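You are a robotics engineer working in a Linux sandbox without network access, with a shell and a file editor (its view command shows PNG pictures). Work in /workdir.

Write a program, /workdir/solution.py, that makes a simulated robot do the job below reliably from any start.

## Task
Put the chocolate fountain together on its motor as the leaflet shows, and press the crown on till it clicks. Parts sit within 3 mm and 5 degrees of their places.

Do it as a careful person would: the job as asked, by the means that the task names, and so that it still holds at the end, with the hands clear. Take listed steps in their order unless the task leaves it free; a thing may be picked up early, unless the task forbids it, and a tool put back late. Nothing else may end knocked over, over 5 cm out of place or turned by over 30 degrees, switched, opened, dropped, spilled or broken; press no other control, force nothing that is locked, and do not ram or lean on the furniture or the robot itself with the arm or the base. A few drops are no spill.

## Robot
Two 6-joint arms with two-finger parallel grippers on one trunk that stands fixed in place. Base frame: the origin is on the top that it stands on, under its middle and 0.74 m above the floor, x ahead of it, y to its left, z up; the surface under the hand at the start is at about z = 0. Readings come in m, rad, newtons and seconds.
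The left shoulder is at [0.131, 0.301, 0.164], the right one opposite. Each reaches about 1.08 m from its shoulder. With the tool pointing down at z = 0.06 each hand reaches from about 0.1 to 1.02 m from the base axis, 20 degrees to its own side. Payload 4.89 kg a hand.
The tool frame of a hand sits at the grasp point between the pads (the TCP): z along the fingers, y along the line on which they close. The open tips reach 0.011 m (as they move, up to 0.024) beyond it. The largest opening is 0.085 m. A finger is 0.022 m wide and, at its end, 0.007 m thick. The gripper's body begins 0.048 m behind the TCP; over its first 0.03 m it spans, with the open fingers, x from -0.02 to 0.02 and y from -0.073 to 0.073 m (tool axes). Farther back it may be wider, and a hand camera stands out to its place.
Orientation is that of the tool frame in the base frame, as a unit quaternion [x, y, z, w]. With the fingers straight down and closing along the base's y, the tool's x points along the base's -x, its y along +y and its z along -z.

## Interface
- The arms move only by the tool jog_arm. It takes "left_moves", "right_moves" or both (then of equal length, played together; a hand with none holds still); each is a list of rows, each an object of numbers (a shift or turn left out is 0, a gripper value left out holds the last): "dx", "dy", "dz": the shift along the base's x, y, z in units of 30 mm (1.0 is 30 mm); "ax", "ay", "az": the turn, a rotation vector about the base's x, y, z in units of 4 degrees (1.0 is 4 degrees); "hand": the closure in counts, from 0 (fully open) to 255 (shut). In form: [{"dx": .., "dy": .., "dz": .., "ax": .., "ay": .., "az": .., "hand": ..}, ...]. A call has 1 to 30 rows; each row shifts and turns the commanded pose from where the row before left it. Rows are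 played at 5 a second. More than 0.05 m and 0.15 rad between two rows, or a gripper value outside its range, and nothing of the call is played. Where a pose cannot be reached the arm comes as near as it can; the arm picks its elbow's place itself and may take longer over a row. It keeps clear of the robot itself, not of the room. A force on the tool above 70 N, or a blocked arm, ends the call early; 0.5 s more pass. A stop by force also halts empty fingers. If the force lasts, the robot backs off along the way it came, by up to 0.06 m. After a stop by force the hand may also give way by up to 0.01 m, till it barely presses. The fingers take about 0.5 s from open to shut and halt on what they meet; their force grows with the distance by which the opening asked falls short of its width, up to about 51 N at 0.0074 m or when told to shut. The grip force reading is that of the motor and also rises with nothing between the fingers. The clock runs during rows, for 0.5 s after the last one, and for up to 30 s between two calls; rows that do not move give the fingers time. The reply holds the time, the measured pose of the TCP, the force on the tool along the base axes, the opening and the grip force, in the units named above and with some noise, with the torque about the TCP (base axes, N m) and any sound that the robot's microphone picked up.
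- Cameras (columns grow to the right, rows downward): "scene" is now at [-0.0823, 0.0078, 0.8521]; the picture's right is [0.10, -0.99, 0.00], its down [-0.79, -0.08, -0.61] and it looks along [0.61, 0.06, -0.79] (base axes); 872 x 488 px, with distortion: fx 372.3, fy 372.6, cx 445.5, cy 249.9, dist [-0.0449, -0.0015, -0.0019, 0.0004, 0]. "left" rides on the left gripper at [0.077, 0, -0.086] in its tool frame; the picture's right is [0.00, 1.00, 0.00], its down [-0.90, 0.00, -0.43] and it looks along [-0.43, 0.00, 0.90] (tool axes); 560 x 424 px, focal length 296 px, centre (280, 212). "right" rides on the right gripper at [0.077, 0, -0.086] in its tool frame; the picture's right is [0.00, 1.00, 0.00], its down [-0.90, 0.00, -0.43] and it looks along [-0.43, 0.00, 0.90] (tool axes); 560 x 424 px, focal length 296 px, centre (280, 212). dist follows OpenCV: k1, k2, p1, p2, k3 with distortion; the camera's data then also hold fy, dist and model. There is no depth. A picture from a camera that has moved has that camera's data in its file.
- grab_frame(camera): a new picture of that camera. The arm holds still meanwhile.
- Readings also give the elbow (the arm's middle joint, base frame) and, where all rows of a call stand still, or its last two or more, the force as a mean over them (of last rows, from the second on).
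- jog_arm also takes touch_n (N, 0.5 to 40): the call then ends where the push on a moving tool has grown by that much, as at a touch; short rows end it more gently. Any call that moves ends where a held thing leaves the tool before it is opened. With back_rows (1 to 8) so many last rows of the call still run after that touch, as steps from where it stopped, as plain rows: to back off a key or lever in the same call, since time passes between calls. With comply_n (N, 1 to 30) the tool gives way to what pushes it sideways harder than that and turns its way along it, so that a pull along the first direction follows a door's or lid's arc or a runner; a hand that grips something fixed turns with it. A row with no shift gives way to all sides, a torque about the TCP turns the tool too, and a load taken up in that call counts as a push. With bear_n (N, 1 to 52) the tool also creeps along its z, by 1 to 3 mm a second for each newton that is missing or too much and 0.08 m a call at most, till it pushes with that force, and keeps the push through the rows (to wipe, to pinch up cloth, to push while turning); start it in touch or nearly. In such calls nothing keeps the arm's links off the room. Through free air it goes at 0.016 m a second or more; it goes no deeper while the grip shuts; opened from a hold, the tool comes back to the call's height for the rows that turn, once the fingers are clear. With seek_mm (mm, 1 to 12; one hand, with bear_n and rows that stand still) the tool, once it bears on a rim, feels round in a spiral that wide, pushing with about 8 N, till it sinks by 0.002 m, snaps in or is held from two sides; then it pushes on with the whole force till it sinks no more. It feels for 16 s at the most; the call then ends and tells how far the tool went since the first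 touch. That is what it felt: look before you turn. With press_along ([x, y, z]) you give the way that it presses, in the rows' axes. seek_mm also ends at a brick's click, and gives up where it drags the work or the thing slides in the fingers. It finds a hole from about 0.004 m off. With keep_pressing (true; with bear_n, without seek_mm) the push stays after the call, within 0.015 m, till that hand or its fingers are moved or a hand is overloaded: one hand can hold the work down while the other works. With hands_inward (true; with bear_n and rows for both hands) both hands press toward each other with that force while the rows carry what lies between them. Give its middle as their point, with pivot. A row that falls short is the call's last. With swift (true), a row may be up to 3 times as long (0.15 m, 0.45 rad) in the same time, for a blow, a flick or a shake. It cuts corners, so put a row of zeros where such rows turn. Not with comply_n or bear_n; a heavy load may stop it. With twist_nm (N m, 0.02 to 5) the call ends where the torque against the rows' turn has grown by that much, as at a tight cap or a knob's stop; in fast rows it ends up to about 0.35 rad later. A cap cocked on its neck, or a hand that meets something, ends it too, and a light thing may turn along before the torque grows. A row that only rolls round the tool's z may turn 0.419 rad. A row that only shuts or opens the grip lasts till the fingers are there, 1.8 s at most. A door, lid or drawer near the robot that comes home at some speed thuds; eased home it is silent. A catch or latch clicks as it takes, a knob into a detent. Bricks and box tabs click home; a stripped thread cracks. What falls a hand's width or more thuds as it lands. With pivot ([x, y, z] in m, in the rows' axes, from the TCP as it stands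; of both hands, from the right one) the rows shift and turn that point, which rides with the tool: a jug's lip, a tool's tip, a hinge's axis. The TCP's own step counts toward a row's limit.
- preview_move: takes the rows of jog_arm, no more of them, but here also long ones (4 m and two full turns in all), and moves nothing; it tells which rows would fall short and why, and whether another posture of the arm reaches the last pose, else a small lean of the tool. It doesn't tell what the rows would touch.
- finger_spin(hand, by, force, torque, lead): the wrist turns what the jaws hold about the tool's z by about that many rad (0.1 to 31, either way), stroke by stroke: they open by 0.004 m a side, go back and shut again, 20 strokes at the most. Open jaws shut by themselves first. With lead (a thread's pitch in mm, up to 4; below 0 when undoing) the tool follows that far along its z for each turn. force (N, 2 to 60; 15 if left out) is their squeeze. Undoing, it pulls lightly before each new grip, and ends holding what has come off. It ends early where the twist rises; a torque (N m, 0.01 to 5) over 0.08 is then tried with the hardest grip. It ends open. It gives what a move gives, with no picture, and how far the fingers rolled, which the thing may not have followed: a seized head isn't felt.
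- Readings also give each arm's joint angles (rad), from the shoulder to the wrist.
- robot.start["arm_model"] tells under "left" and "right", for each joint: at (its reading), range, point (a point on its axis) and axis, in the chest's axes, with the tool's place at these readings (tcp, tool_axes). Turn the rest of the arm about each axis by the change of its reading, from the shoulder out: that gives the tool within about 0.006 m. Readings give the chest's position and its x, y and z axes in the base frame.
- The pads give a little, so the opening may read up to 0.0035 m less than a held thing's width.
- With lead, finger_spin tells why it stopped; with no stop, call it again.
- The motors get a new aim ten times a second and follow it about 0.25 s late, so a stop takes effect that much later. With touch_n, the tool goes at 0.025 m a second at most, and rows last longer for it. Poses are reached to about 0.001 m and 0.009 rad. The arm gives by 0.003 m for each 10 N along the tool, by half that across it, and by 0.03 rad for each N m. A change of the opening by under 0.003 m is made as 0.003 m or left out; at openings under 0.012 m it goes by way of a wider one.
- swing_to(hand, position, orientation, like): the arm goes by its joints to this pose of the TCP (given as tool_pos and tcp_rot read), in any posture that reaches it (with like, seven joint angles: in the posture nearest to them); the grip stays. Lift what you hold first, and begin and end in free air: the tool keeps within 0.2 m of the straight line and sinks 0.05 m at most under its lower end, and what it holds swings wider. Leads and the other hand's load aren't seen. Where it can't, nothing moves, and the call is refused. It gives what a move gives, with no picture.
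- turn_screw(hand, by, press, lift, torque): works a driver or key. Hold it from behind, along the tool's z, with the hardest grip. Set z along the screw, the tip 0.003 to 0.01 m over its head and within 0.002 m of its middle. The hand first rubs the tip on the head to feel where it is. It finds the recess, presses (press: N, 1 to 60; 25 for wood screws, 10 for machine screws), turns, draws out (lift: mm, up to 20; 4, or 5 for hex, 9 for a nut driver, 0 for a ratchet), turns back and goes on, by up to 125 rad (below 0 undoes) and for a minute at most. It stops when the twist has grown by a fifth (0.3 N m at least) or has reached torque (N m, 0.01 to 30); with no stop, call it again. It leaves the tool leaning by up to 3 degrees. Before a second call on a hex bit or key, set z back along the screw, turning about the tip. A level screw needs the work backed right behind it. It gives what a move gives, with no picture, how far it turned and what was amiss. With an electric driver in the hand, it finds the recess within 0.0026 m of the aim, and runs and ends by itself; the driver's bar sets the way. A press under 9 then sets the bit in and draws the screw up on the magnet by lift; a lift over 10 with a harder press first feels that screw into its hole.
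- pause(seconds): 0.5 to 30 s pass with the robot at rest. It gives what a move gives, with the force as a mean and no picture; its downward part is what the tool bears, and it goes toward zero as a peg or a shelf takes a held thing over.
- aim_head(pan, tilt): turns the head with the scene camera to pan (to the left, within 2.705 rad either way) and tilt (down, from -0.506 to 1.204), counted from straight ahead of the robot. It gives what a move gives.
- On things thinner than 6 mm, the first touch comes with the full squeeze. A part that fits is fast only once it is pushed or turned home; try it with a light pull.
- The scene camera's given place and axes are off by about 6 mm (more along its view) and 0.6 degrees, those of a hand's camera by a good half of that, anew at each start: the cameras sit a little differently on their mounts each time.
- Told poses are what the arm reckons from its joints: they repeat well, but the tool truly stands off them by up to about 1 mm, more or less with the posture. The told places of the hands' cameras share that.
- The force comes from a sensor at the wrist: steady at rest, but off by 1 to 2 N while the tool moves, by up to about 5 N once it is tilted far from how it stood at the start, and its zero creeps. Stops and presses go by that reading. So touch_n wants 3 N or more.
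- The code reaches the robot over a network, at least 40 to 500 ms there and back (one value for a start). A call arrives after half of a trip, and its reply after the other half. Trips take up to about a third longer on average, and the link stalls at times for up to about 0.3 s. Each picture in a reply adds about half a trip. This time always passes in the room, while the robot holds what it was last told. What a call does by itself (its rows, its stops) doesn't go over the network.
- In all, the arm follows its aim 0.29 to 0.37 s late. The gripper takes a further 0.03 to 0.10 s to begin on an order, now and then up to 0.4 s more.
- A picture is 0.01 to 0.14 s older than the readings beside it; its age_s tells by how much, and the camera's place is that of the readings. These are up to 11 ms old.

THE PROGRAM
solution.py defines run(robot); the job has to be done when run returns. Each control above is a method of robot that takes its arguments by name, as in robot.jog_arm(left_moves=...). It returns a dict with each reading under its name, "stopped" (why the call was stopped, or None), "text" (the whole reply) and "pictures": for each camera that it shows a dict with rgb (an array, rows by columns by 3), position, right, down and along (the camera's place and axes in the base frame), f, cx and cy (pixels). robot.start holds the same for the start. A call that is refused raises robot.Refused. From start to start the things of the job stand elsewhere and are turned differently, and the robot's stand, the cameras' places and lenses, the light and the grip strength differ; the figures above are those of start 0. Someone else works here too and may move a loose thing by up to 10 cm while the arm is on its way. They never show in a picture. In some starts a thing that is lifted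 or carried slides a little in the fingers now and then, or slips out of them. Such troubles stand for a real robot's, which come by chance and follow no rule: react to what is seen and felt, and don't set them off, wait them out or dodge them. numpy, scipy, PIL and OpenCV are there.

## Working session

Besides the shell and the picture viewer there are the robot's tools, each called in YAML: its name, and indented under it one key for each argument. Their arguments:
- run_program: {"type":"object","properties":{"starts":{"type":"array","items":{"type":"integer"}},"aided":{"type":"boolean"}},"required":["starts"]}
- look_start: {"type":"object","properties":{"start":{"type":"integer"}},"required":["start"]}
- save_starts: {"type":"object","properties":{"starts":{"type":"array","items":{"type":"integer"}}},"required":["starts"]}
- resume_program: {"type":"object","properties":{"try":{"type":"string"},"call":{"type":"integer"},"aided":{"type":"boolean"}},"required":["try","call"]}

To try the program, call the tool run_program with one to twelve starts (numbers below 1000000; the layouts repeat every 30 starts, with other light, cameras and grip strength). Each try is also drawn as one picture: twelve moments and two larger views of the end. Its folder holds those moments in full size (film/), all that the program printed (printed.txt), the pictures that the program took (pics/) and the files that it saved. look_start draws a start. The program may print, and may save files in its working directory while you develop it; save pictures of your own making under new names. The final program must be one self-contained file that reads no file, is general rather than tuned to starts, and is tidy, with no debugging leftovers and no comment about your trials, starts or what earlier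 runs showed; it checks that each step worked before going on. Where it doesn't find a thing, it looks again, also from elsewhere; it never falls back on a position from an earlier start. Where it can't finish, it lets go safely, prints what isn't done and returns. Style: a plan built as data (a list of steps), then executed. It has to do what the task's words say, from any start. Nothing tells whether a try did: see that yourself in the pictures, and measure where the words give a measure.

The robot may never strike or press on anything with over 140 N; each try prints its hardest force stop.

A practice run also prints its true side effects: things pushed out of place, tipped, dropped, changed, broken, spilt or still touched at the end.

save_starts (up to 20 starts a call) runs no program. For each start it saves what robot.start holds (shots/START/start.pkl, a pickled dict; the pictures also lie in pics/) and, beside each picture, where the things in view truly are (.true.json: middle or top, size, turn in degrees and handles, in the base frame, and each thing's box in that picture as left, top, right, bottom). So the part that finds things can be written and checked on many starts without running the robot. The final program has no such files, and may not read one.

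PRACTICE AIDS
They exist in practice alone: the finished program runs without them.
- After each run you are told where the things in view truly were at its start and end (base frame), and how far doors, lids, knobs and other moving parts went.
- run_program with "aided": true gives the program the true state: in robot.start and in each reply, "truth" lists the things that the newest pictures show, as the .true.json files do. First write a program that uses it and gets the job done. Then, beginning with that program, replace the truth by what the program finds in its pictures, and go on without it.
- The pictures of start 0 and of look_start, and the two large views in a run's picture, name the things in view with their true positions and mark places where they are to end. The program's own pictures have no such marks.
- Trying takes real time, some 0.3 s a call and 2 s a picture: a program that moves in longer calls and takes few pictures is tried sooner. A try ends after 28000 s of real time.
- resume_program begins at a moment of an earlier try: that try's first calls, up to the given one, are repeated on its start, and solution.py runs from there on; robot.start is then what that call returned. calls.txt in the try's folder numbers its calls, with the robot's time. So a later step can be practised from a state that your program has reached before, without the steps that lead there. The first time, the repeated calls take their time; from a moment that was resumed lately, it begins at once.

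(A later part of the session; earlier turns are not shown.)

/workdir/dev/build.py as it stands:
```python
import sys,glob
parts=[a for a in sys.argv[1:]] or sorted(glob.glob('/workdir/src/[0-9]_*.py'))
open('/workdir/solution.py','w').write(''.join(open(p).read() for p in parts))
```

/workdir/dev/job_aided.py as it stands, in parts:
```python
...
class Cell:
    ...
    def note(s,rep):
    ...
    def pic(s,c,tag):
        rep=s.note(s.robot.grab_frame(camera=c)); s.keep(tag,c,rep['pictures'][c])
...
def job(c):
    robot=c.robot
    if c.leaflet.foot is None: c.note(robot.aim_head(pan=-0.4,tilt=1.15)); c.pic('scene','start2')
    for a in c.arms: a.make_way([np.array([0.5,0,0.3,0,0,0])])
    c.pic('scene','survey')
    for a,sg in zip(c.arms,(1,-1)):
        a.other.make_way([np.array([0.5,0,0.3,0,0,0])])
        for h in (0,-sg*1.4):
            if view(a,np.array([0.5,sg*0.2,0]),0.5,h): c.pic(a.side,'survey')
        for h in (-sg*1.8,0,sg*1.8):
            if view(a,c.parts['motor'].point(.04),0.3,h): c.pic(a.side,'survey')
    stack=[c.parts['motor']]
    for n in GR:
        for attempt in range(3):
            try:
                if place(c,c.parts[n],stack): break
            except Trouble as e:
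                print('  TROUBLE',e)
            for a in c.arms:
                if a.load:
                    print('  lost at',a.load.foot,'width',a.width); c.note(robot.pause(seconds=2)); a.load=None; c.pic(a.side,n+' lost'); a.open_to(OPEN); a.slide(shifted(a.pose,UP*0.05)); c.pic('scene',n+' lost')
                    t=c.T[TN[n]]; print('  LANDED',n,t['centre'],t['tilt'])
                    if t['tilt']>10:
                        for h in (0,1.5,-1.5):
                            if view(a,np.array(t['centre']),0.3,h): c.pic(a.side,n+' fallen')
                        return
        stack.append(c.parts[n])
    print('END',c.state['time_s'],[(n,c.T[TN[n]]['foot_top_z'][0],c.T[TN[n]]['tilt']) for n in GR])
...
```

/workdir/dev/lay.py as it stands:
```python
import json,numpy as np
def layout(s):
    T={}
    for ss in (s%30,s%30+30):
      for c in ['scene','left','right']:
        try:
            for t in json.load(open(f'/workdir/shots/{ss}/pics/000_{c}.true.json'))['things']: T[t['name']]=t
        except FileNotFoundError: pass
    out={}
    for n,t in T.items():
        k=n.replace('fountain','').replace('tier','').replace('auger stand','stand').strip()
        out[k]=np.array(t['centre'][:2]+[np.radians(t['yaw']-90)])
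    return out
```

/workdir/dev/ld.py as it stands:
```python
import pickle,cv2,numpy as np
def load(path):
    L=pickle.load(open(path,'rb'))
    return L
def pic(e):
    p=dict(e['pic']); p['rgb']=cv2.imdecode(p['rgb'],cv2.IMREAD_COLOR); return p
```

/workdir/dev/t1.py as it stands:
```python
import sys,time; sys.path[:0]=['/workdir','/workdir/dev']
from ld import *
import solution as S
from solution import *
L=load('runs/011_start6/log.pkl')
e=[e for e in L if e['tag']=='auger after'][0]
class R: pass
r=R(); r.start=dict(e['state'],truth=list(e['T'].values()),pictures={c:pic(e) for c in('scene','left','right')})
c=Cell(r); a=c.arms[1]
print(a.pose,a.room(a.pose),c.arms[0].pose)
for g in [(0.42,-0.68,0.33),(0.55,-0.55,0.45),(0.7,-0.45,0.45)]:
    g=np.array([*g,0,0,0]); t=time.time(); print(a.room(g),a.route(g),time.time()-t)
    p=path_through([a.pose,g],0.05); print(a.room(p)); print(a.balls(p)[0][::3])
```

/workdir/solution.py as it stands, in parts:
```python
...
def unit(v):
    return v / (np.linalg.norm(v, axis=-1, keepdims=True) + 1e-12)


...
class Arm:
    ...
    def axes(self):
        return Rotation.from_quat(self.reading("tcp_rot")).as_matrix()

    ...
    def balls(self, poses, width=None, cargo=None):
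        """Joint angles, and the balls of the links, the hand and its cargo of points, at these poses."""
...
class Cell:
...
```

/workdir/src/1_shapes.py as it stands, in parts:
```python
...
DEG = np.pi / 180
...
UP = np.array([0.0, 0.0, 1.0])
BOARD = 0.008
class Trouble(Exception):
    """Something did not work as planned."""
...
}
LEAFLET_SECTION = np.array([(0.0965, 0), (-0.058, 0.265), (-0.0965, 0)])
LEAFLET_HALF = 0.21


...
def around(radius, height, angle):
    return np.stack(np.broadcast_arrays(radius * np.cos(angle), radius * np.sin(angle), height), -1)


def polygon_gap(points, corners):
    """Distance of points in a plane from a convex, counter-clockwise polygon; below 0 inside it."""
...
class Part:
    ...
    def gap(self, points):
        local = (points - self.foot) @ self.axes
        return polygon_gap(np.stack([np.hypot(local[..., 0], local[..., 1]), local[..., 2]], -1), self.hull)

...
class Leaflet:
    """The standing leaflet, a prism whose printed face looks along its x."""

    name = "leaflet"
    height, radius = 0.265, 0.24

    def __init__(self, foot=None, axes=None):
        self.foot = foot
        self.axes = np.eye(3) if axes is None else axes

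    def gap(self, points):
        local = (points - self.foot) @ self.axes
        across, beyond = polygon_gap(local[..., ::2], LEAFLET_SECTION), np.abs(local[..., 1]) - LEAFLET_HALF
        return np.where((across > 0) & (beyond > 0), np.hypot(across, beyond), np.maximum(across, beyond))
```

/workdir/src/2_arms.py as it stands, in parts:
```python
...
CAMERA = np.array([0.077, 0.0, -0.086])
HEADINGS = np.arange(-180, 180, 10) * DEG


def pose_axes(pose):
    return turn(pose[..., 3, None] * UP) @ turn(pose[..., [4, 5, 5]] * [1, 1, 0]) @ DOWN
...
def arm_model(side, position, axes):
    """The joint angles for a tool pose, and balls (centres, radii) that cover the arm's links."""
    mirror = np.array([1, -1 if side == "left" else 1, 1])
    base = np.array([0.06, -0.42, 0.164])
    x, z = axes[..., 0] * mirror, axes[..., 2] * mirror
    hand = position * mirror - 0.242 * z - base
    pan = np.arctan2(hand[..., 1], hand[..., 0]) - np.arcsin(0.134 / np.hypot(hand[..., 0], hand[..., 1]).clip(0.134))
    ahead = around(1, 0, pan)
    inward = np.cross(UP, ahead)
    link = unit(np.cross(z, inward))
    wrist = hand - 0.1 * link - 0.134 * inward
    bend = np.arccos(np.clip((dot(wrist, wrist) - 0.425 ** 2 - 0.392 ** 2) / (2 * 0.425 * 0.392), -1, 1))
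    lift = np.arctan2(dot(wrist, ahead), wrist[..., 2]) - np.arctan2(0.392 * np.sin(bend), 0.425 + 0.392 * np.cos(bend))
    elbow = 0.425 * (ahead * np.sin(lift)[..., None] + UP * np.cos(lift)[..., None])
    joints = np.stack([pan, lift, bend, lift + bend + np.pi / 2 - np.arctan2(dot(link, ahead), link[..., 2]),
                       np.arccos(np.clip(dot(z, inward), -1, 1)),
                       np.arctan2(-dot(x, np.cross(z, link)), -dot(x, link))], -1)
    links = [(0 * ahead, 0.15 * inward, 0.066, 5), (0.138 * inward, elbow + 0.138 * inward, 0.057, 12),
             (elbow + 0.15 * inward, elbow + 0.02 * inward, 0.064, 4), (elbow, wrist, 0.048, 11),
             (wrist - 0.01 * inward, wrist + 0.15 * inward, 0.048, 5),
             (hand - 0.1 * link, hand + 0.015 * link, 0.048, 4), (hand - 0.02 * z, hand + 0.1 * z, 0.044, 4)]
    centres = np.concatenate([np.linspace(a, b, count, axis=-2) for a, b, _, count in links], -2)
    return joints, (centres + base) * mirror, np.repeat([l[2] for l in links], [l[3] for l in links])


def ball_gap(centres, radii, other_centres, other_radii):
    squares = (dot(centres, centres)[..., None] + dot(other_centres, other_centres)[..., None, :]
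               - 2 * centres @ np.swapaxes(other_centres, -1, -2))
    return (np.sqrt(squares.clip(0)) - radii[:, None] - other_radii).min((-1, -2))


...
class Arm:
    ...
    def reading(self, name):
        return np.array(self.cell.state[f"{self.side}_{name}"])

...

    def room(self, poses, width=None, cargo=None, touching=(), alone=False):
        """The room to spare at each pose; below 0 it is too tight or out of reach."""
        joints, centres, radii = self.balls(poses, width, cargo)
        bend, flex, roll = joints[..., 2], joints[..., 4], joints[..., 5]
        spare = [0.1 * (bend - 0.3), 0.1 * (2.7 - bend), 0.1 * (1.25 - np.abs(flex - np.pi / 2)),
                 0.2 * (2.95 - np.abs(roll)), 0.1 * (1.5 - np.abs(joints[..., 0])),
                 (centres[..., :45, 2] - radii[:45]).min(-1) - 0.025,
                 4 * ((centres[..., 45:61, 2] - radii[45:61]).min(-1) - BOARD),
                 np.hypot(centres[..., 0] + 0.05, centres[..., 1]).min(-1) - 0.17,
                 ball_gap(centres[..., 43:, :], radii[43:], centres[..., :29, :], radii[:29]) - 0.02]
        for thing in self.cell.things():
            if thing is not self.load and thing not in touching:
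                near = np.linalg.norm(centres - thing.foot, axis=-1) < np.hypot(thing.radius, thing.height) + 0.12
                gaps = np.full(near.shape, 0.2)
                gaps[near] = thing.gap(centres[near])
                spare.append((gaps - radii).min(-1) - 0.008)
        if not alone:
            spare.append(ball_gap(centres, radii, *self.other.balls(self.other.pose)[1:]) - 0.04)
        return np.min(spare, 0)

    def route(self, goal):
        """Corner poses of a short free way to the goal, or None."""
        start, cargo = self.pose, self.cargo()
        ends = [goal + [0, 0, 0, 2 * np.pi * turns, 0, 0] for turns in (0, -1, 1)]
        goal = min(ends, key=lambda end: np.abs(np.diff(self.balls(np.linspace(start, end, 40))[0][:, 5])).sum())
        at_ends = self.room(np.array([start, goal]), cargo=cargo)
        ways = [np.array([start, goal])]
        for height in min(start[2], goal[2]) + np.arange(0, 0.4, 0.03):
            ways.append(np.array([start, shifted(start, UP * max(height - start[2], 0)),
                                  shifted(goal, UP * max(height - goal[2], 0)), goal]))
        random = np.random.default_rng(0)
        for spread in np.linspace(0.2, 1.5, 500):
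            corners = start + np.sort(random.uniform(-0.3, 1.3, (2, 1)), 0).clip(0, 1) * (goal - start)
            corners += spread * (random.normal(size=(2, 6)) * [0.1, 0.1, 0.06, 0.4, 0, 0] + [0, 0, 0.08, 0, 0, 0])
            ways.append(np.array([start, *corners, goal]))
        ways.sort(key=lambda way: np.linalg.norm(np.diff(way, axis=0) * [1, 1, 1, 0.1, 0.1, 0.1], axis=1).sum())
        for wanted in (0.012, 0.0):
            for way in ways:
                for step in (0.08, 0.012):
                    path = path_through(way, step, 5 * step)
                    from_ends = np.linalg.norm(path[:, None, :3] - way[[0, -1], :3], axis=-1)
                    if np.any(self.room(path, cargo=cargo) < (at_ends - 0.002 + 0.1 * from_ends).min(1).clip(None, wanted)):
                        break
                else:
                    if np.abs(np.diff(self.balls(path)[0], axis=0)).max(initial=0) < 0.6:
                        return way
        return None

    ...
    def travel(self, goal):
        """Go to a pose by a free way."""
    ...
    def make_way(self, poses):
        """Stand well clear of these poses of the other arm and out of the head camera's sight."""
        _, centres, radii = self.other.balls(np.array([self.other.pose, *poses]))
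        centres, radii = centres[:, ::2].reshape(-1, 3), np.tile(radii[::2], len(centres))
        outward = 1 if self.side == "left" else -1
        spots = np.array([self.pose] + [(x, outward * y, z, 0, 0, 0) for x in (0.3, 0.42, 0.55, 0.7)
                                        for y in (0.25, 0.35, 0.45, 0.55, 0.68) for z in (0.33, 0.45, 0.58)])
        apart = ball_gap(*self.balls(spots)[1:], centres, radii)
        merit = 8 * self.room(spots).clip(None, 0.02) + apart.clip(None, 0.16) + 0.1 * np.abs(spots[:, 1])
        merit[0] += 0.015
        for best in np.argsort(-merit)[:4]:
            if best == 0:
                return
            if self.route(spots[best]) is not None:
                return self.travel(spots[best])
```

```bash
cd /workdir && python - <<'E'
import sys; sys.path[:0]=['/workdir/dev']
from lay import *
np.set_printoptions(precision=3,suppress=True)
for s in range(30):
    l=layout(s); print(s,l.get('leaflet'),end='; ')
print(); print(layout(20))
import cv2,pickle
ims=[pickle.load(open(f'shots/{s}/start.pkl','rb'))['pictures']['scene']['rgb'] for s in (20,26,27,7)]
cv2.imwrite('pics/a.png',np.vstack([np.hstack(ims[:2]),np.hstack(ims[2:])])[...,::-1])
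E
```

```text
0 [ 0.229 -0.094  0.   ]; 1 [ 0.213 -0.161  0.035]; 2 [ 0.219 -0.095 -0.017]; 3 [ 0.242 -0.27   0.   ]; 4 [ 0.229 -0.117  0.   ]; 5 [ 0.21  -0.133  0.087]; 6 [ 0.198 -0.032  0.   ]; 7 [ 0.205 -0.145 -0.122]; 8 [ 0.214 -0.05  -0.087]; 9 [ 0.223 -0.014  0.157]; 10 [ 0.205 -0.084 -0.052]; 11 [ 0.209 -0.081  0.105]; 12 [ 0.23  -0.164 -0.07 ]; 13 [ 0.208 -0.141  0.07 ]; 14 [ 0.187 -0.053  0.   ]; 15 [ 0.238 -0.182 -0.07 ]; 16 [ 0.214 -0.105 -0.087]; 17 [ 0.193 -0.135 -0.07 ]; 18 [ 0.188 -0.132 -0.017]; 19 [ 0.178 -0.115 -0.017]; 20 [0.22  0.028 0.052]; 21 [ 0.208 -0.044  0.192]; 22 [ 0.191 -0.076  0.017]; 23 [ 0.235 -0.126 -0.035]; 24 [ 0.212 -0.132  0.105]; 25 [ 0.212 -0.099  0.175]; 26 None; 27 None; 28 [ 0.192 -0.124 -0.105]; 29 [ 0.205 -0.102  0.14 ]; 
{'motor': array([ 0.472,  0.025, -0.052]), 'basin': array([ 0.471, -0.175,  0.017]), 'tower': array([ 0.69 , -0.128,  0.105]), 'auger': array([ 0.613, -0.282,  0.017]), 'large': array([ 0.501,  0.448, -1.134]), 'medium': array([ 0.654,  0.11 , -2.688]), 'small': array([ 0.413,  0.271, -1.85 ]), 'crown': array([ 0.632,  0.433, -0.07 ]), 'grey prep board': array([0.521, 0.076, 0.017]), 'stand': array([ 0.613, -0.282,  0.017]), 'leaflet': array([0.22 , 0.028, 0.052])}
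```

View /workdir/pics/a.png

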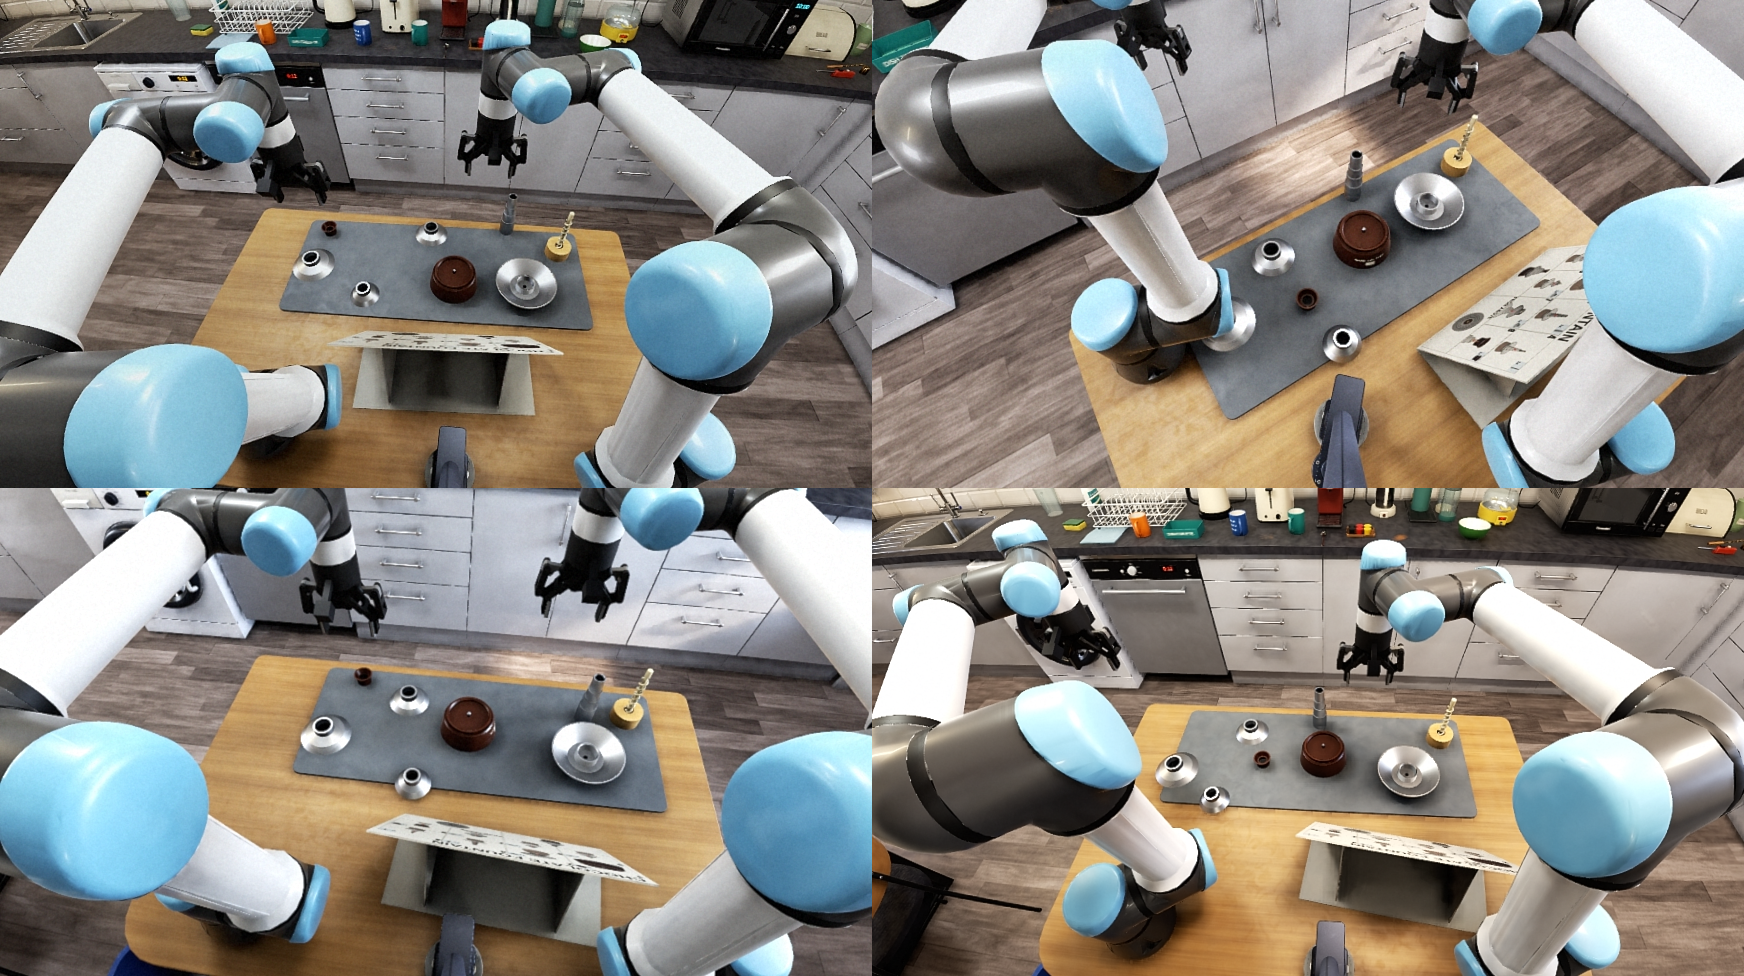

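```bash
cd /workdir && python - <<'E'
import re
p='src/1_shapes.py'; s=open(p).read()
s=s.replace('''LEAFLET_SECTION = np.array([(0.0965, 0), (-0.058, 0.265), (-0.0965, 0)])
LEAFLET_HALF = 0.21
''','''LEAFLET_PRISMS = [(np.array([(0.0965, 0), (-0.058, 0.265), (0.09, 0)]), 0.21),  # the sheet: section, half length
                  (np.array([(0.0965, 0), (-0.058, 0.265), (-0.0965, 0)]), 0.13)]  # the props behind it
''')
s=s.replace('''        across, beyond = polygon_gap(local[..., ::2], LEAFLET_SECTION), np.abs(local[..., 1]) - LEAFLET_HALF
        return np.where((across > 0) & (beyond > 0), np.hypot(across, beyond), np.maximum(across, beyond))
''','''        gaps = []
        for section, half in LEAFLET_PRISMS:
            across, beyond = polygon_gap(local[..., ::2], section), np.abs(local[..., 1]) - half
            gaps.append(np.where((across > 0) & (beyond > 0), np.hypot(across, beyond), np.maximum(across, beyond)))
        return np.min(gaps, 0)
''').replace("The standing leaflet, a prism whose printed face looks along its x.","The standing leaflet, a leaning sheet whose printed face looks along its x.")
open(p,'w').write(s)
p='src/2_arms.py'; s=open(p).read()
s=s.replace('''HEADINGS = np.arange(-180, 180, 10) * DEG
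''','''HEADINGS = np.arange(-180, 180, 10) * DEG
SHOULDER = np.array([0.06, -0.42, 0.164])  # of the right arm; the left one is its mirror image
INNER_BALLS, MOVING_BALLS, OUTER_BALLS, FINGER_BALLS = slice(32), slice(3, 48), slice(46, None), slice(48, 64)
''')
s=s.replace('''    base = np.array([0.06, -0.42, 0.164])
''','').replace("0.242 * z - base","0.242 * z - SHOULDER").replace("(centres + base)","(centres + SHOULDER)")
s=s.replace("links = [(0 * ahead, 0.15 * inward, 0.066, 5), (0.138 * inward, elbow + 0.138 * inward, 0.057, 12),",
"links = [(0 * ahead - 0.14 * UP, 0 * ahead - 0.04 * UP, 0.08, 3), (0 * ahead, 0.148 * inward, 0.064, 5),\n             (0.138 * inward, elbow + 0.138 * inward, 0.057, 12),")
s=s.replace('''        bend, flex, roll = joints[..., 2], joints[..., 4], joints[..., 5]
''','''        pan, _, bend, _, flex, roll = np.moveaxis(joints, -1, 0)
        least, most = self.pan_range()
        heights = centres[..., 2] - radii
''')
s=s.replace('''0.2 * (2.95 - np.abs(roll)), 0.1 * (1.5 - np.abs(joints[..., 0])),
                 (centres[..., :45, 2] - radii[:45]).min(-1) - 0.025,
                 4 * ((centres[..., 45:61, 2] - radii[45:61]).min(-1) - BOARD),
                 np.hypot(centres[..., 0] + 0.05, centres[..., 1]).min(-1) - 0.17,
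                 ball_gap(centres[..., 43:, :], radii[43:], centres[..., :29, :], radii[:29]) - 0.02]''',
'''0.2 * (2.95 - np.abs(roll)), 0.2 * (pan - least), 0.2 * (most - pan),
                 heights[..., MOVING_BALLS].min(-1) - 0.025, 4 * (heights[..., FINGER_BALLS].min(-1) - BOARD),
                 np.hypot(centres[..., 0] + 0.05, centres[..., 1]).min(-1) - 0.17,
                 ball_gap(centres[..., OUTER_BALLS, :], radii[OUTER_BALLS],
                          centres[..., INNER_BALLS, :], radii[INNER_BALLS]) - 0.02]''')
s=s.replace('''    def room(self''','''    def pan_range(self):
        """How far the shoulder may turn either way before it meets the leaflet."""
        pans, now = np.linspace(-1.5, 1.5, 121), self.reading("joint angles")[0]
        ends = (SHOULDER + around(0.148, 0, pans + np.pi / 2)) * [1, -1 if self.side == "left" else 1, 1]
        gaps = self.cell.leaflet.gap(ends) - 0.064
        barred = pans[gaps < min(0.006, np.interp(now, pans, gaps) - 0.002)]
        return barred[barred < now].max(initial=-1.5), barred[barred > now].min(initial=1.5)

    def room(self''')
s=s.replace('''        ways = [np.array([start, goal])]
''','''        if at_ends[1] < -0.004:
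            return None
        ways = [np.array([start, goal])]
''')
s=s.replace('''        for best in np.argsort(-merit)[:4]:
            if best == 0:
                return
            if self.route(spots[best]) is not None:
                return self.travel(spots[best])
''','''        for best in np.argsort(-merit)[:8]:
            if best == 0:
                return
            if self.route(spots[best]) is not None:
                return self.travel(spots[best])
        raise Trouble(f"the {self.side} arm cannot make way")
''')
open(p,'w').write(s)
p='dev/job_aided.py'; s=open(p).read()
s=s.replace("                if a.load:\n","                if a.load and a.width>0.005: return\n                if a.load:\n")
s=s.replace("c.note(robot.aim_head(pan=-0.4,tilt=1.15)); c.pic('scene','start2')","pt=c.state['head pan, tilt']; c.note(robot.aim_head(pan=-0.5,tilt=1.2)); c.pic('scene','start2'); c.note(robot.aim_head(pan=pt[0],tilt=pt[1]))\n    if c.leaflet.foot is None: print('no leaflet'); return")
open(p,'w').write(s)
E
python dev/build.py src/1_shapes.py src/2_arms.py dev/job_aided.py && cat >> dev/t1.py <<'E'
print(a.pan_range())
E
python dev/t1.py | tail -1; python -c "
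import pickle
print(pickle.load(open('/workdir/shots/20/start.pkl','rb'))['left_joint angles'],pickle.load(open('/workdir/shots/20/start.pkl','rb'))['left_tool_pos'])"
```

```text
(np.float64(-1.5), np.float64(1.5))
[-0.188, -0.325, 0.0, 1.838, 1.513, 1.571, -0.188] [0.4344, 0.3551, 0.3475]
```

run_program:
  starts: [20,26,27,7,9,24]
  aided: true

```text
start 20: the program ran to its end; ended at 386 s after 196 calls; force stops 0; side effects: none; picture: runs/012_start20/film.png
truly, at the start (base frame, m): fountain motor middle [0.472, 0.025, 0.042], turned 87.0 degrees; fountain basin middle [0.471, -0.175, 0.028], turned 91.0 degrees; fountain tower middle [0.69, -0.128, 0.083], turned 96.0 degrees; fountain auger middle [0.613, -0.282, 0.097], turned 91.0 degrees; large fountain tier middle [0.501, 0.448, 0.026], turned 25.0 degrees; medium fountain tier middle [0.654, 0.11, 0.026], turned -64.0 degrees; small fountain tier middle [0.413, 0.271, 0.026], turned -16.0 degrees; fountain crown middle [0.632, 0.433, 0.022], turned 86.0 degrees; grey prep board middle [0.521, 0.076, 0.004], turned 91.0 degrees; auger stand middle [0.613, -0.282, 0.026], turned 91.0 degrees; fountain leaflet middle [0.22, 0.028, 0.133], turned 93.0 degrees
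truly, at the end (base frame, m): fountain motor middle [0.472, 0.025, 0.042], turned 87.0 degrees; fountain basin middle [0.472, 0.025, 0.084], turned 110.0 degrees; fountain tower middle [0.472, 0.024, 0.153], turned 116.0 degrees; fountain auger middle [0.472, 0.023, 0.163], turned 121.0 degrees; large fountain tier middle [0.472, 0.024, 0.133], turned -25.0 degrees; medium fountain tier middle [0.473, 0.024, 0.163], turned -84.0 degrees; small fountain tier middle [0.472, 0.024, 0.191], turned -45.0 degrees; fountain crown middle [0.472, 0.024, 0.231], turned 36.0 degrees; grey prep board middle [0.521, 0.076, 0.004], turned 91.0 degrees; fountain leaflet middle [0.228, 0.03, 0.133], turned 91.0 degrees
basin right take [10.  0.  0.] put 30.0 room 0.052 0.075 t 60.5
    down dz 0.1 xy [-0.1  0.6] True
    seat [0. 0. 0.] 0
tower right take [ 10.   0. -25.] put 30.0 room 0.07 0.075 t 97.4
    down dz -0.1 xy [0.3 0.3] True
    seat [ 0. -1. -0.] 0
auger right take [  0.   0. -30.] put 30.0 room 0.054 0.074 t 131.2
    down dz -0.1 xy [ 0.7 -0.4] True
    seat [ 0. -1. -0.] 0
large tier left take [120.  -0.  60.] put 70.0 room 0.028 0.025 t 173.7
    caught dz 31.1 xy [ 0.9 -0.2] F [ 0.5 -0.2 -0.5] r [-75. -40.] m0 [ 0.3  -0.15  0.06]
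    down dz 1.0 xy [ 0.3 -0.3] True
    seat [0. 0. 1.] 0
medium tier right take [-80.  -0.  60.] put -100.0 room 0.007 0.026 t 238.1
    down dz 1.0 xy [-0.1 -0.3] True
    seat [0. 0. 1.] 0
small tier left take [90.  0. 60.] put 60.0 room 0.011 0.026 t 292.4
    down dz -0.5 xy [-0.4  0.1] False
    seat [ 0.  0. -1.] 0
crown left take [100.   0.  20.] put 50.0 room 0.008 0.075 t 345.9
    down dz 1.5 xy [-0.   0.2] True
    seat [0. 0. 1.] 0
END 385.6 [('basin', 0.064, 0), ('tower', 0.078, 0), ('auger', 0.078, 0), ('large tier', 0.115, 0), ('medium tier', 0.145, 0), ('small tier', 0.173, 0), ('crown', 0.217, 0)]

start 26: the program ran to its end; ended at 4 s after 3 calls; force stops 0; side effects: none; picture: runs/012_start26/film.png
truly, at the start (base frame, m): fountain motor middle [0.404, 0.03, 0.042], turned -64.0 degrees; fountain basin middle [0.538, -0.109, 0.028], turned -46.0 degrees; fountain tower middle [0.54, 0.077, 0.083], turned 135.0 degrees; fountain auger middle [0.694, -0.171, 0.097], turned 135.0 degrees; large fountain tier middle [0.148, 0.278, 0.026], turned -74.0 degrees; medium fountain tier middle [0.325, 0.226, 0.026], turned -123.0 degrees; small fountain tier middle [0.159, 0.028, 0.026], turned 69.0 degrees; fountain crown middle [0.231, 0.119, 0.022], turned 39.0 degrees; auger stand middle [0.694, -0.171, 0.026], turned 135.0 degrees; grey prep board middle [0.38, 0.024, 0.004], turned 135.0 degrees
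truly, at the end (base frame, m): fountain motor middle [0.404, 0.03, 0.042], turned -64.0 degrees; fountain basin middle [0.538, -0.109, 0.028], turned -46.0 degrees; fountain tower middle [0.54, 0.077, 0.083], turned 135.0 degrees; fountain auger middle [0.694, -0.171, 0.097], turned 135.0 degrees; large fountain tier middle [0.148, 0.278, 0.026], turned -74.0 degrees; medium fountain tier middle [0.325, 0.226, 0.026], turned -123.0 degrees; small fountain tier middle [0.159, 0.028, 0.026], turned 69.0 degrees; fountain crown middle [0.231, 0.119, 0.022], turned 39.0 degrees; auger stand middle [0.694, -0.171, 0.026], turned 135.0 degrees; grey prep board middle [0.38, 0.024, 0.004], turned 135.0 degrees
no leaflet

start 27: the program ran to its end; ended at 3 s after 3 calls; force stops 0; side effects: none; picture: runs/012_start27/film.png
truly, at the start (base frame, m): fountain motor middle [0.529, 0.023, 0.042], turned 1.0 degrees; fountain basin middle [0.474, -0.258, 0.028], turned 90.0 degrees; fountain tower middle [0.6, -0.261, 0.083], turned 113.0 degrees; fountain auger middle [0.614, -0.367, 0.097], turned 90.0 degrees; large fountain tier middle [0.473, 0.368, 0.026], turned -118.0 degrees; medium fountain tier middle [0.604, 0.183, 0.026], turned 90.0 degrees; small fountain tier middle [0.365, 0.133, 0.026], turned -148.0 degrees; fountain crown middle [0.656, 0.315, 0.022], turned -101.0 degrees; grey prep board middle [0.529, -0.008, 0.004], turned 90.0 degrees; auger stand middle [0.614, -0.367, 0.026], turned 90.0 degrees
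truly, at the end (base frame, m): fountain motor middle [0.529, 0.023, 0.042], turned 1.0 degrees; fountain basin middle [0.474, -0.258, 0.028], turned 90.0 degrees; fountain tower middle [0.6, -0.261, 0.083], turned 113.0 degrees; fountain auger middle [0.614, -0.367, 0.097], turned 90.0 degrees; large fountain tier middle [0.473, 0.368, 0.026], turned -118.0 degrees; medium fountain tier middle [0.604, 0.183, 0.026], turned 90.0 degrees; small fountain tier middle [0.365, 0.133, 0.026], turned -148.0 degrees; fountain crown middle [0.656, 0.315, 0.022], turned -101.0 degrees; grey prep board middle [0.529, -0.008, 0.004], turned 90.0 degrees; auger stand middle [0.614, -0.367, 0.026], turned 90.0 degrees
no leaflet

start 7: the program ran to its end; ended at 275 s after 182 calls; force stops 0; side effects: none; picture: runs/012_start7/film.png
truly, at the start (base frame, m): fountain motor middle [0.526, 0.04, 0.042], turned 105.0 degrees; fountain basin middle [0.475, -0.195, 0.028], turned 90.0 degrees; fountain tower middle [0.657, 0.058, 0.083], turned 5.0 degrees; fountain auger middle [0.615, -0.305, 0.097], turned 90.0 degrees; large fountain tier middle [0.464, 0.462, 0.026], turned 91.0 degrees; medium fountain tier middle [0.616, 0.267, 0.026], turned 148.0 degrees; small fountain tier middle [0.374, 0.328, 0.026], turned -60.0 degrees; fountain crown middle [0.501, 0.214, 0.022], turned -146.0 degrees; grey prep board middle [0.529, 0.055, 0.004], turned 90.0 degrees; auger stand middle [0.615, -0.305, 0.026], turned 90.0 degrees; fountain leaflet middle [0.205, -0.145, 0.133], turned 83.0 degrees
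truly, at the end (base frame, m): fountain motor middle [0.526, 0.04, 0.042], turned 105.0 degrees; fountain basin middle [0.526, 0.041, 0.084], turned 110.0 degrees; fountain tower middle [0.526, 0.04, 0.153], turned -5.0 degrees; fountain auger middle [0.527, 0.039, 0.163], turned 110.0 degrees; large fountain tier middle [0.525, 0.04, 0.133], turned 31.0 degrees; medium fountain tier middle [0.527, 0.04, 0.163], turned 128.0 degrees; small fountain tier middle [0.527, 0.04, 0.191], turned -110.0 degrees; fountain crown middle [0.526, 0.04, 0.231], turned -166.0 degrees; grey prep board middle [0.529, 0.055, 0.004], turned 90.0 degrees; fountain leaflet middle [0.205, -0.145, 0.133], turned 83.0 degrees
basin left take [-50.   0.   0.] put -30.0 room 0.056 0.065 t 38.8
    down dz 0.1 xy [-0.2  0.3] True
    seat [0. 1. 0.] 0
tower left take [-20.  -0. -25.] put -30.0 room 0.033 0.073 t 75.2
    down dz -0.3 xy [ 0.1 -0.2] True
    seat [ 0.  0. -0.] 0
auger left take [-50.   0. -30.] put -30.0 room 0.064 0.071 t 99.4
    down dz -0.1 xy [ 1.2 -0.3] True
    seat [ 1. -1. -0.] 0
large tier left take [90.  0. 60.] put 30.0 room 0.055 0.028 t 135.6
    down dz 1.5 xy [-0.4 -0.1] True
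    seat [-1.  0.  1.] 0
medium tier left take [50.  0. 60.] put 30.0 room 0.055 0.028 t 177.6
    down dz 0.9 xy [ 0.1 -0.3] True
    seat [1. 0. 1.] 0
small tier left take [80.  0. 60.] put 30.0 room 0.032 0.027 t 213.5
    down dz -0.7 xy [ 0.4 -0.2] False
    seat [ 1.  0. -1.] 0
crown left take [-30.   0.   0.] put -50.0 room 0.027 0.075 t 249.7
    down dz 1.4 xy [ 0.3 -0.1] True
    seat [0. 0. 1.] 0
END 274.9 [('basin', 0.064, 0), ('tower', 0.078, 0), ('auger', 0.078, 0), ('large tier', 0.115, 0), ('medium tier', 0.145, 0), ('small tier', 0.173, 0), ('crown', 0.217, 0)]

start 9: the program ran to its end; ended at 285 s after 188 calls; force stops 0; side effects: none; picture: runs/012_start9/film.png
truly, at the start (base frame, m): fountain motor middle [0.475, -0.01, 0.042], turned -16.0 degrees; fountain basin middle [0.484, -0.209, 0.028], turned 90.0 degrees; fountain tower middle [0.529, -0.356, 0.083], turned 23.0 degrees; fountain auger middle [0.625, -0.31, 0.097], turned 90.0 degrees; large fountain tier middle [0.511, 0.41, 0.026], turned 90.0 degrees; medium fountain tier middle [0.574, 0.21, 0.026], turned -177.0 degrees; small fountain tier middle [0.419, 0.23, 0.026], turned 81.0 degrees; fountain crown middle [0.648, 0.399, 0.022], turned -178.0 degrees; auger stand middle [0.625, -0.31, 0.026], turned 90.0 degrees; grey prep board middle [0.54, 0.05, 0.004], turned 90.0 degrees; fountain leaflet middle [0.223, -0.014, 0.133], turned 99.0 degrees
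truly, at the end (base frame, m): fountain motor middle [0.475, -0.01, 0.042], turned -16.0 degrees; fountain basin middle [0.476, -0.01, 0.084], turned 112.0 degrees; fountain tower middle [0.477, -0.01, 0.153], turned 63.0 degrees; fountain auger middle [0.478, -0.011, 0.163], turned 121.0 degrees; large fountain tier middle [0.477, -0.01, 0.133], turned 40.0 degrees; medium fountain tier middle [0.477, -0.01, 0.163], turned 164.0 degrees; small fountain tier middle [0.477, -0.01, 0.191], turned 51.0 degrees; fountain crown middle [0.477, -0.01, 0.231], turned 141.0 degrees; grey prep board middle [0.54, 0.05, 0.004], turned 90.0 degrees; fountain leaflet middle [0.223, -0.014, 0.133], turned 99.0 degrees; auger stand middle [0.625, -0.31, 0.026], turned 90.0 degrees
basin right take [10.  0.  0.] put 30.0 room 0.051 0.075 t 49.0
   MOVED basin [ 0.484 -0.209  0.008] [ 0.519 -0.17   0.021] 19 t 58.5 [np.float64(1.07), np.float64(0.04)]
   MOVED basin [ 0.519 -0.17   0.021] [ 0.526 -0.162  0.008] 0 t 60.5 [np.float64(1.04), np.float64(0.11)]
basin right take [10.  0.  0.] put 30.0 room 0.028 0.075 t 60.5
    down dz 0.2 xy [0.2 0. ] True
    seat [1. 0. 0.] 0
tower right take [-10.  -0. -25.] put 30.0 room 0.032 0.069 t 82.7
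    down dz 0.1 xy [1.4 1.1] True
    seat [ 1.  0. -0.] 0
auger right take [  0.   0. -30.] put 30.0 room 0.055 0.068 t 111.4
    down dz -0.2 xy [0.4 0.2] True
    seat [ 1. -1. -0.] 0
large tier left take [90.  0. 60.] put 40.0 room 0.047 0.026 t 146.6
    down dz 1.1 xy [ 0.5 -0.2] True
    seat [0. 0. 1.] 0
medium tier left take [60. -0. 60.] put 40.0 room 0.03 0.028 t 189.8
    down dz 1.3 xy [-0.1 -0.1] True
    seat [0. 0. 1.] 0
small tier left take [70.  0. 60.] put 40.0 room 0.039 0.029 t 224.3
    down dz -1.4 xy [-0.1 -0.1] False
    seat [ 0.  0. -1.] 0
crown left take [10.  0.  0.] put -30.0 room 0.043 0.075 t 257.6
    down dz 1.2 xy [0.3 0.2] True
    seat [0. 0. 1.] 0
END 285.2 [('basin', 0.064, 0), ('tower', 0.078, 0), ('auger', 0.078, 0), ('large tier', 0.115, 0), ('medium tier', 0.145, 0), ('small tier', 0.173, 0), ('crown', 0.217, 0)]

start 24: the program ran to its end; ended at 311 s after 178 calls; force stops 0; side effects: none; picture: runs/012_start24/film.png
truly, at the start (base frame, m): fountain motor middle [0.616, -0.096, 0.042], turned 2.0 degrees; fountain basin middle [0.471, -0.321, 0.028], turned -171.0 degrees; fountain tower middle [0.651, -0.329, 0.083], turned 148.0 degrees; fountain auger middle [0.616, -0.478, 0.097], turned 89.0 degrees; large fountain tier middle [0.489, 0.285, 0.026], turned 117.0 degrees; medium fountain tier middle [0.658, 0.063, 0.026], turned -74.0 degrees; small fountain tier middle [0.425, -0.116, 0.026], turned 165.0 degrees; fountain crown middle [0.652, 0.266, 0.022], turned 132.0 degrees; grey prep board middle [0.535, -0.118, 0.004], turned 89.0 degrees; fountain leaflet middle [0.212, -0.132, 0.133], turned 96.0 degrees; auger stand middle [0.616, -0.478, 0.026], turned 89.0 degrees
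truly, at the end (base frame, m): fountain motor middle [0.616, -0.096, 0.042], turned 2.0 degrees; fountain basin middle [0.616, -0.096, 0.084], turned -151.0 degrees; fountain tower middle [0.615, -0.096, 0.153], turned 168.0 degrees; fountain auger middle [0.616, -0.095, 0.163], turned 130.0 degrees; large fountain tier middle [0.615, -0.096, 0.133], turned 77.0 degrees; medium fountain tier middle [0.615, -0.096, 0.163], turned -84.0 degrees; small fountain tier middle [0.615, -0.095, 0.191], turned 165.0 degrees; fountain crown middle [0.615, -0.096, 0.231], turned 102.0 degrees; fountain leaflet middle [0.212, -0.132, 0.133], turned 96.0 degrees; grey prep board middle [0.535, -0.118, 0.004], turned 89.0 degrees
basin right take [-50.  -0. -15.] put -30.0 room 0.026 0.043 t 47.9
    down dz -0.1 xy [ 0.4 -0.5] True
    seat [0. 0. 0.] 0
tower right take [-50.   0. -25.] put -30.0 room 0.024 0.072 t 75.0
    down dz 0.2 xy [-0.3 -0. ] True
    seat [-1.  0. -0.] 0
auger right take [-70.   0. -45.] put -30.0 room 0.013 0.054 t 104.1
    down dz 0.2 xy [0.2 0.3] True
    seat [ 1.  1. -0.] 0
large tier left take [100.   0.  60.] put 60.0 room 0.03 0.026 t 139.6
    down dz 1.0 xy [-0.3 -0.2] True
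    seat [0. 0. 1.] 0
medium tier left take [70.  0. 60.] put 60.0 room 0.029 0.026 t 183.9
    down dz 1.1 xy [0.2 0.4] True
    seat [0. 0. 1.] 0
small tier right take [110.   0.  60.] put 110.0 room 0.026 0.028 t 221.1
    down dz -0.8 xy [0.6 0.6] False
    seat [ 0.  1. -1.] 0
crown left take [0. 0. 0.] put -30.0 room 0.071 0.022 t 265.9
   MOVED crown [0.652 0.266 0.008] [0.58  0.255 0.008] 0 t 281.7 [np.float64(0.04), np.float64(0.7)]
crown left take [0. 0. 0.] put -30.0 room 0.071 0.022 t 284.0
    down dz 1.2 xy [0.2 0.3] True
    seat [0. 0. 1.] 0
END 310.2 [('basin', 0.064, 0), ('tower', 0.078, 0), ('auger', 0.078, 0), ('large tier', 0.115, 0), ('medium tier', 0.145, 0), ('small tier', 0.173, 0), ('crown', 0.217, 0)]
```

```bash
cd /workdir && python - <<'E'
import sys; sys.path[:0]=['/workdir','/workdir/dev']
from ld import *
L=load('runs/012_start20/log.pkl')
last=None
for e in L:
    s=e['state']; t=e['T']['fountain leaflet']
    if e['cam']=='scene' or 'at' in e['tag'].split() or e['tag']=='survey': print(e['tag'],e['cam'],s['time_s'],t['centre'],t['yaw'],s['left_joint angles'][:2],s['right_joint angles'][:2])
E
```

```text
start scene 0.0 [0.22, 0.028, 0.133] 93.0 [-0.188, -0.325] [0.433, 0.286]
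survey scene 9.7 [0.228, 0.03, 0.133] 91.0 [-1.21, -0.194] [-1.216, -0.19]
survey left 16.0 [0.228, 0.03, 0.133] 91.0 [0.208, -0.124] [-1.213, -0.192]
survey left 20.1 [0.228, 0.03, 0.133] 91.0 [0.101, -0.093] [-1.213, -0.192]
survey left 23.1 [0.228, 0.03, 0.133] 91.0 [0.538, 0.18] [-1.213, -0.192]
survey left 27.8 [0.228, 0.03, 0.133] 91.0 [0.522, 0.183] [-1.213, -0.192]
survey left 32.6 [0.228, 0.03, 0.133] 91.0 [0.522, 0.162] [-1.213, -0.192]
survey right 43.8 [0.228, 0.03, 0.133] 91.0 [-1.213, -0.192] [0.206, -0.126]
survey right 47.9 [0.228, 0.03, 0.133] 91.0 [-1.211, -0.192] [0.101, -0.089]
survey right 51.0 [0.228, 0.03, 0.133] 91.0 [-1.213, -0.192] [0.614, 0.264]
survey right 55.8 [0.228, 0.03, 0.133] 91.0 [-1.211, -0.192] [0.599, 0.265]
survey right 60.5 [0.228, 0.03, 0.133] 91.0 [-1.211, -0.192] [0.593, 0.246]
basin pre scene 67.1 [0.228, 0.03, 0.133] 91.0 [-1.213, -0.192] [0.251, 0.094]
basin at right 72.4 [0.228, 0.03, 0.133] 91.0 [-1.211, -0.192] [0.257, 0.229]
basin over scene 80.5 [0.228, 0.03, 0.133] 91.0 [-1.211, -0.192] [0.606, 0.335]
tower pre scene 102.2 [0.228, 0.03, 0.133] 91.0 [-1.211, -0.192] [0.253, 0.253]
tower at right 107.4 [0.228, 0.03, 0.133] 91.0 [-1.211, -0.192] [0.255, 0.391]
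tower over scene 116.2 [0.228, 0.03, 0.133] 91.0 [-1.211, -0.192] [0.621, 0.056]
auger pre scene 136.2 [0.228, 0.03, 0.133] 91.0 [-1.211, -0.192] [0.005, -0.115]
auger at right 141.4 [0.228, 0.03, 0.133] 91.0 [-1.211, -0.192] [0.012, 0.065]
auger over scene 150.9 [0.228, 0.03, 0.133] 91.0 [-1.213, -0.192] [0.618, -0.035]
large tier pre scene 185.8 [0.228, 0.03, 0.133] 91.0 [-1.077, 0.152] [-1.216, -0.194]
large tier at left 191.0 [0.228, 0.03, 0.133] 91.0 [-0.932, 0.248] [-1.216, -0.194]
large tier over scene 203.5 [0.228, 0.03, 0.133] 91.0 [0.108, 0.086] [-1.216, -0.194]
medium tier pre scene 253.2 [0.228, 0.03, 0.133] 91.0 [-1.211, -0.199] [0.176, 0.752]
medium tier at right 259.2 [0.228, 0.03, 0.133] 91.0 [-1.211, -0.199] [0.267, 0.859]
medium tier over scene 270.8 [0.228, 0.03, 0.133] 91.0 [-1.21, -0.199] [0.234, 0.0]
small tier pre scene 304.0 [0.228, 0.03, 0.133] 91.0 [-0.724, 0.093] [-1.222, -0.201]
small tier at left 309.1 [0.228, 0.03, 0.133] 91.0 [-0.59, 0.159] [-1.222, -0.201]
small tier over scene 321.1 [0.228, 0.03, 0.133] 91.0 [0.126, 0.185] [-1.222, -0.201]
crown pre scene 352.4 [0.228, 0.03, 0.133] 91.0 [-0.459, 0.309] [-1.222, -0.202]
crown at left 357.6 [0.228, 0.03, 0.133] 91.0 [-0.415, 0.412] [-1.222, -0.202]
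crown over scene 368.6 [0.228, 0.03, 0.133] 91.0 [0.382, 0.157] [-1.222, -0.202]
```

```bash
cd /workdir && cat > dev/t2.py <<'E'
import sys,time; sys.path[:0]=['/workdir','/workdir/dev']
from ld import *
from solution import *
def proj(p,X):
    d=X-p['position']; z=d@p['along']; x=d@p['right']/z; y=d@p['down']/z
    k1,k2,p1,p2,k3=p['dist']; r2=x*x+y*y; s=1+k1*r2+k2*r2**2+k3*r2**3
    x,y=x*s+2*p1*x*y+p2*(r2+2*x*x),y*s+p1*(r2+2*y*y)+2*p2*x*y
    return np.stack([p['cx']+p['f']*x,p['cy']+p['fy']*y],-1)
L=load('runs/012_start20/log.pkl'); out=[]
for e in [e for e in L if e['tag'] in('start','crown pre') and e['cam']=='scene']:
    class R: pass
    r=R(); r.start=dict(e['state'],truth=list(e['T'].values()),pictures={c:pic(e) for c in('scene','left','right')})
    c=Cell(r); p=pic(e); K=3; o=np.array([150,270])
    im=cv2.resize(p['rgb'][270:488,150:600],None,fx=K,fy=K,interpolation=cv2.INTER_CUBIC)
    a=c.arms[0]; q,C,Rr=a.balls(a.pose)
    for x,rr in list(zip(C,Rr))[3:14]:
        v=unit(x-p['position']); u=unit(np.cross(v,UP)); w=np.cross(v,u); t=np.linspace(0,6.3,50)[:,None]
        cv2.polylines(im,[((proj(p,x+rr*(u*np.cos(t)+w*np.sin(t)))-o)*K).astype(np.int32)],True,(255,0,0))
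    for sec,h in LEAFLET_PRISMS:
        for sg in (1,-1):
            X=c.leaflet.foot+np.array([(u,sg*h,z) for u,z in sec])@c.leaflet.axes.T
            cv2.polylines(im,[((proj(p,X)-o)*K).astype(np.int32)],True,(0,255,0))
    out.append(im)
cv2.imwrite('pics/a.png',np.vstack(out)[...,::-1])
E
python dev/t2.py
```

```text
(no output)
```

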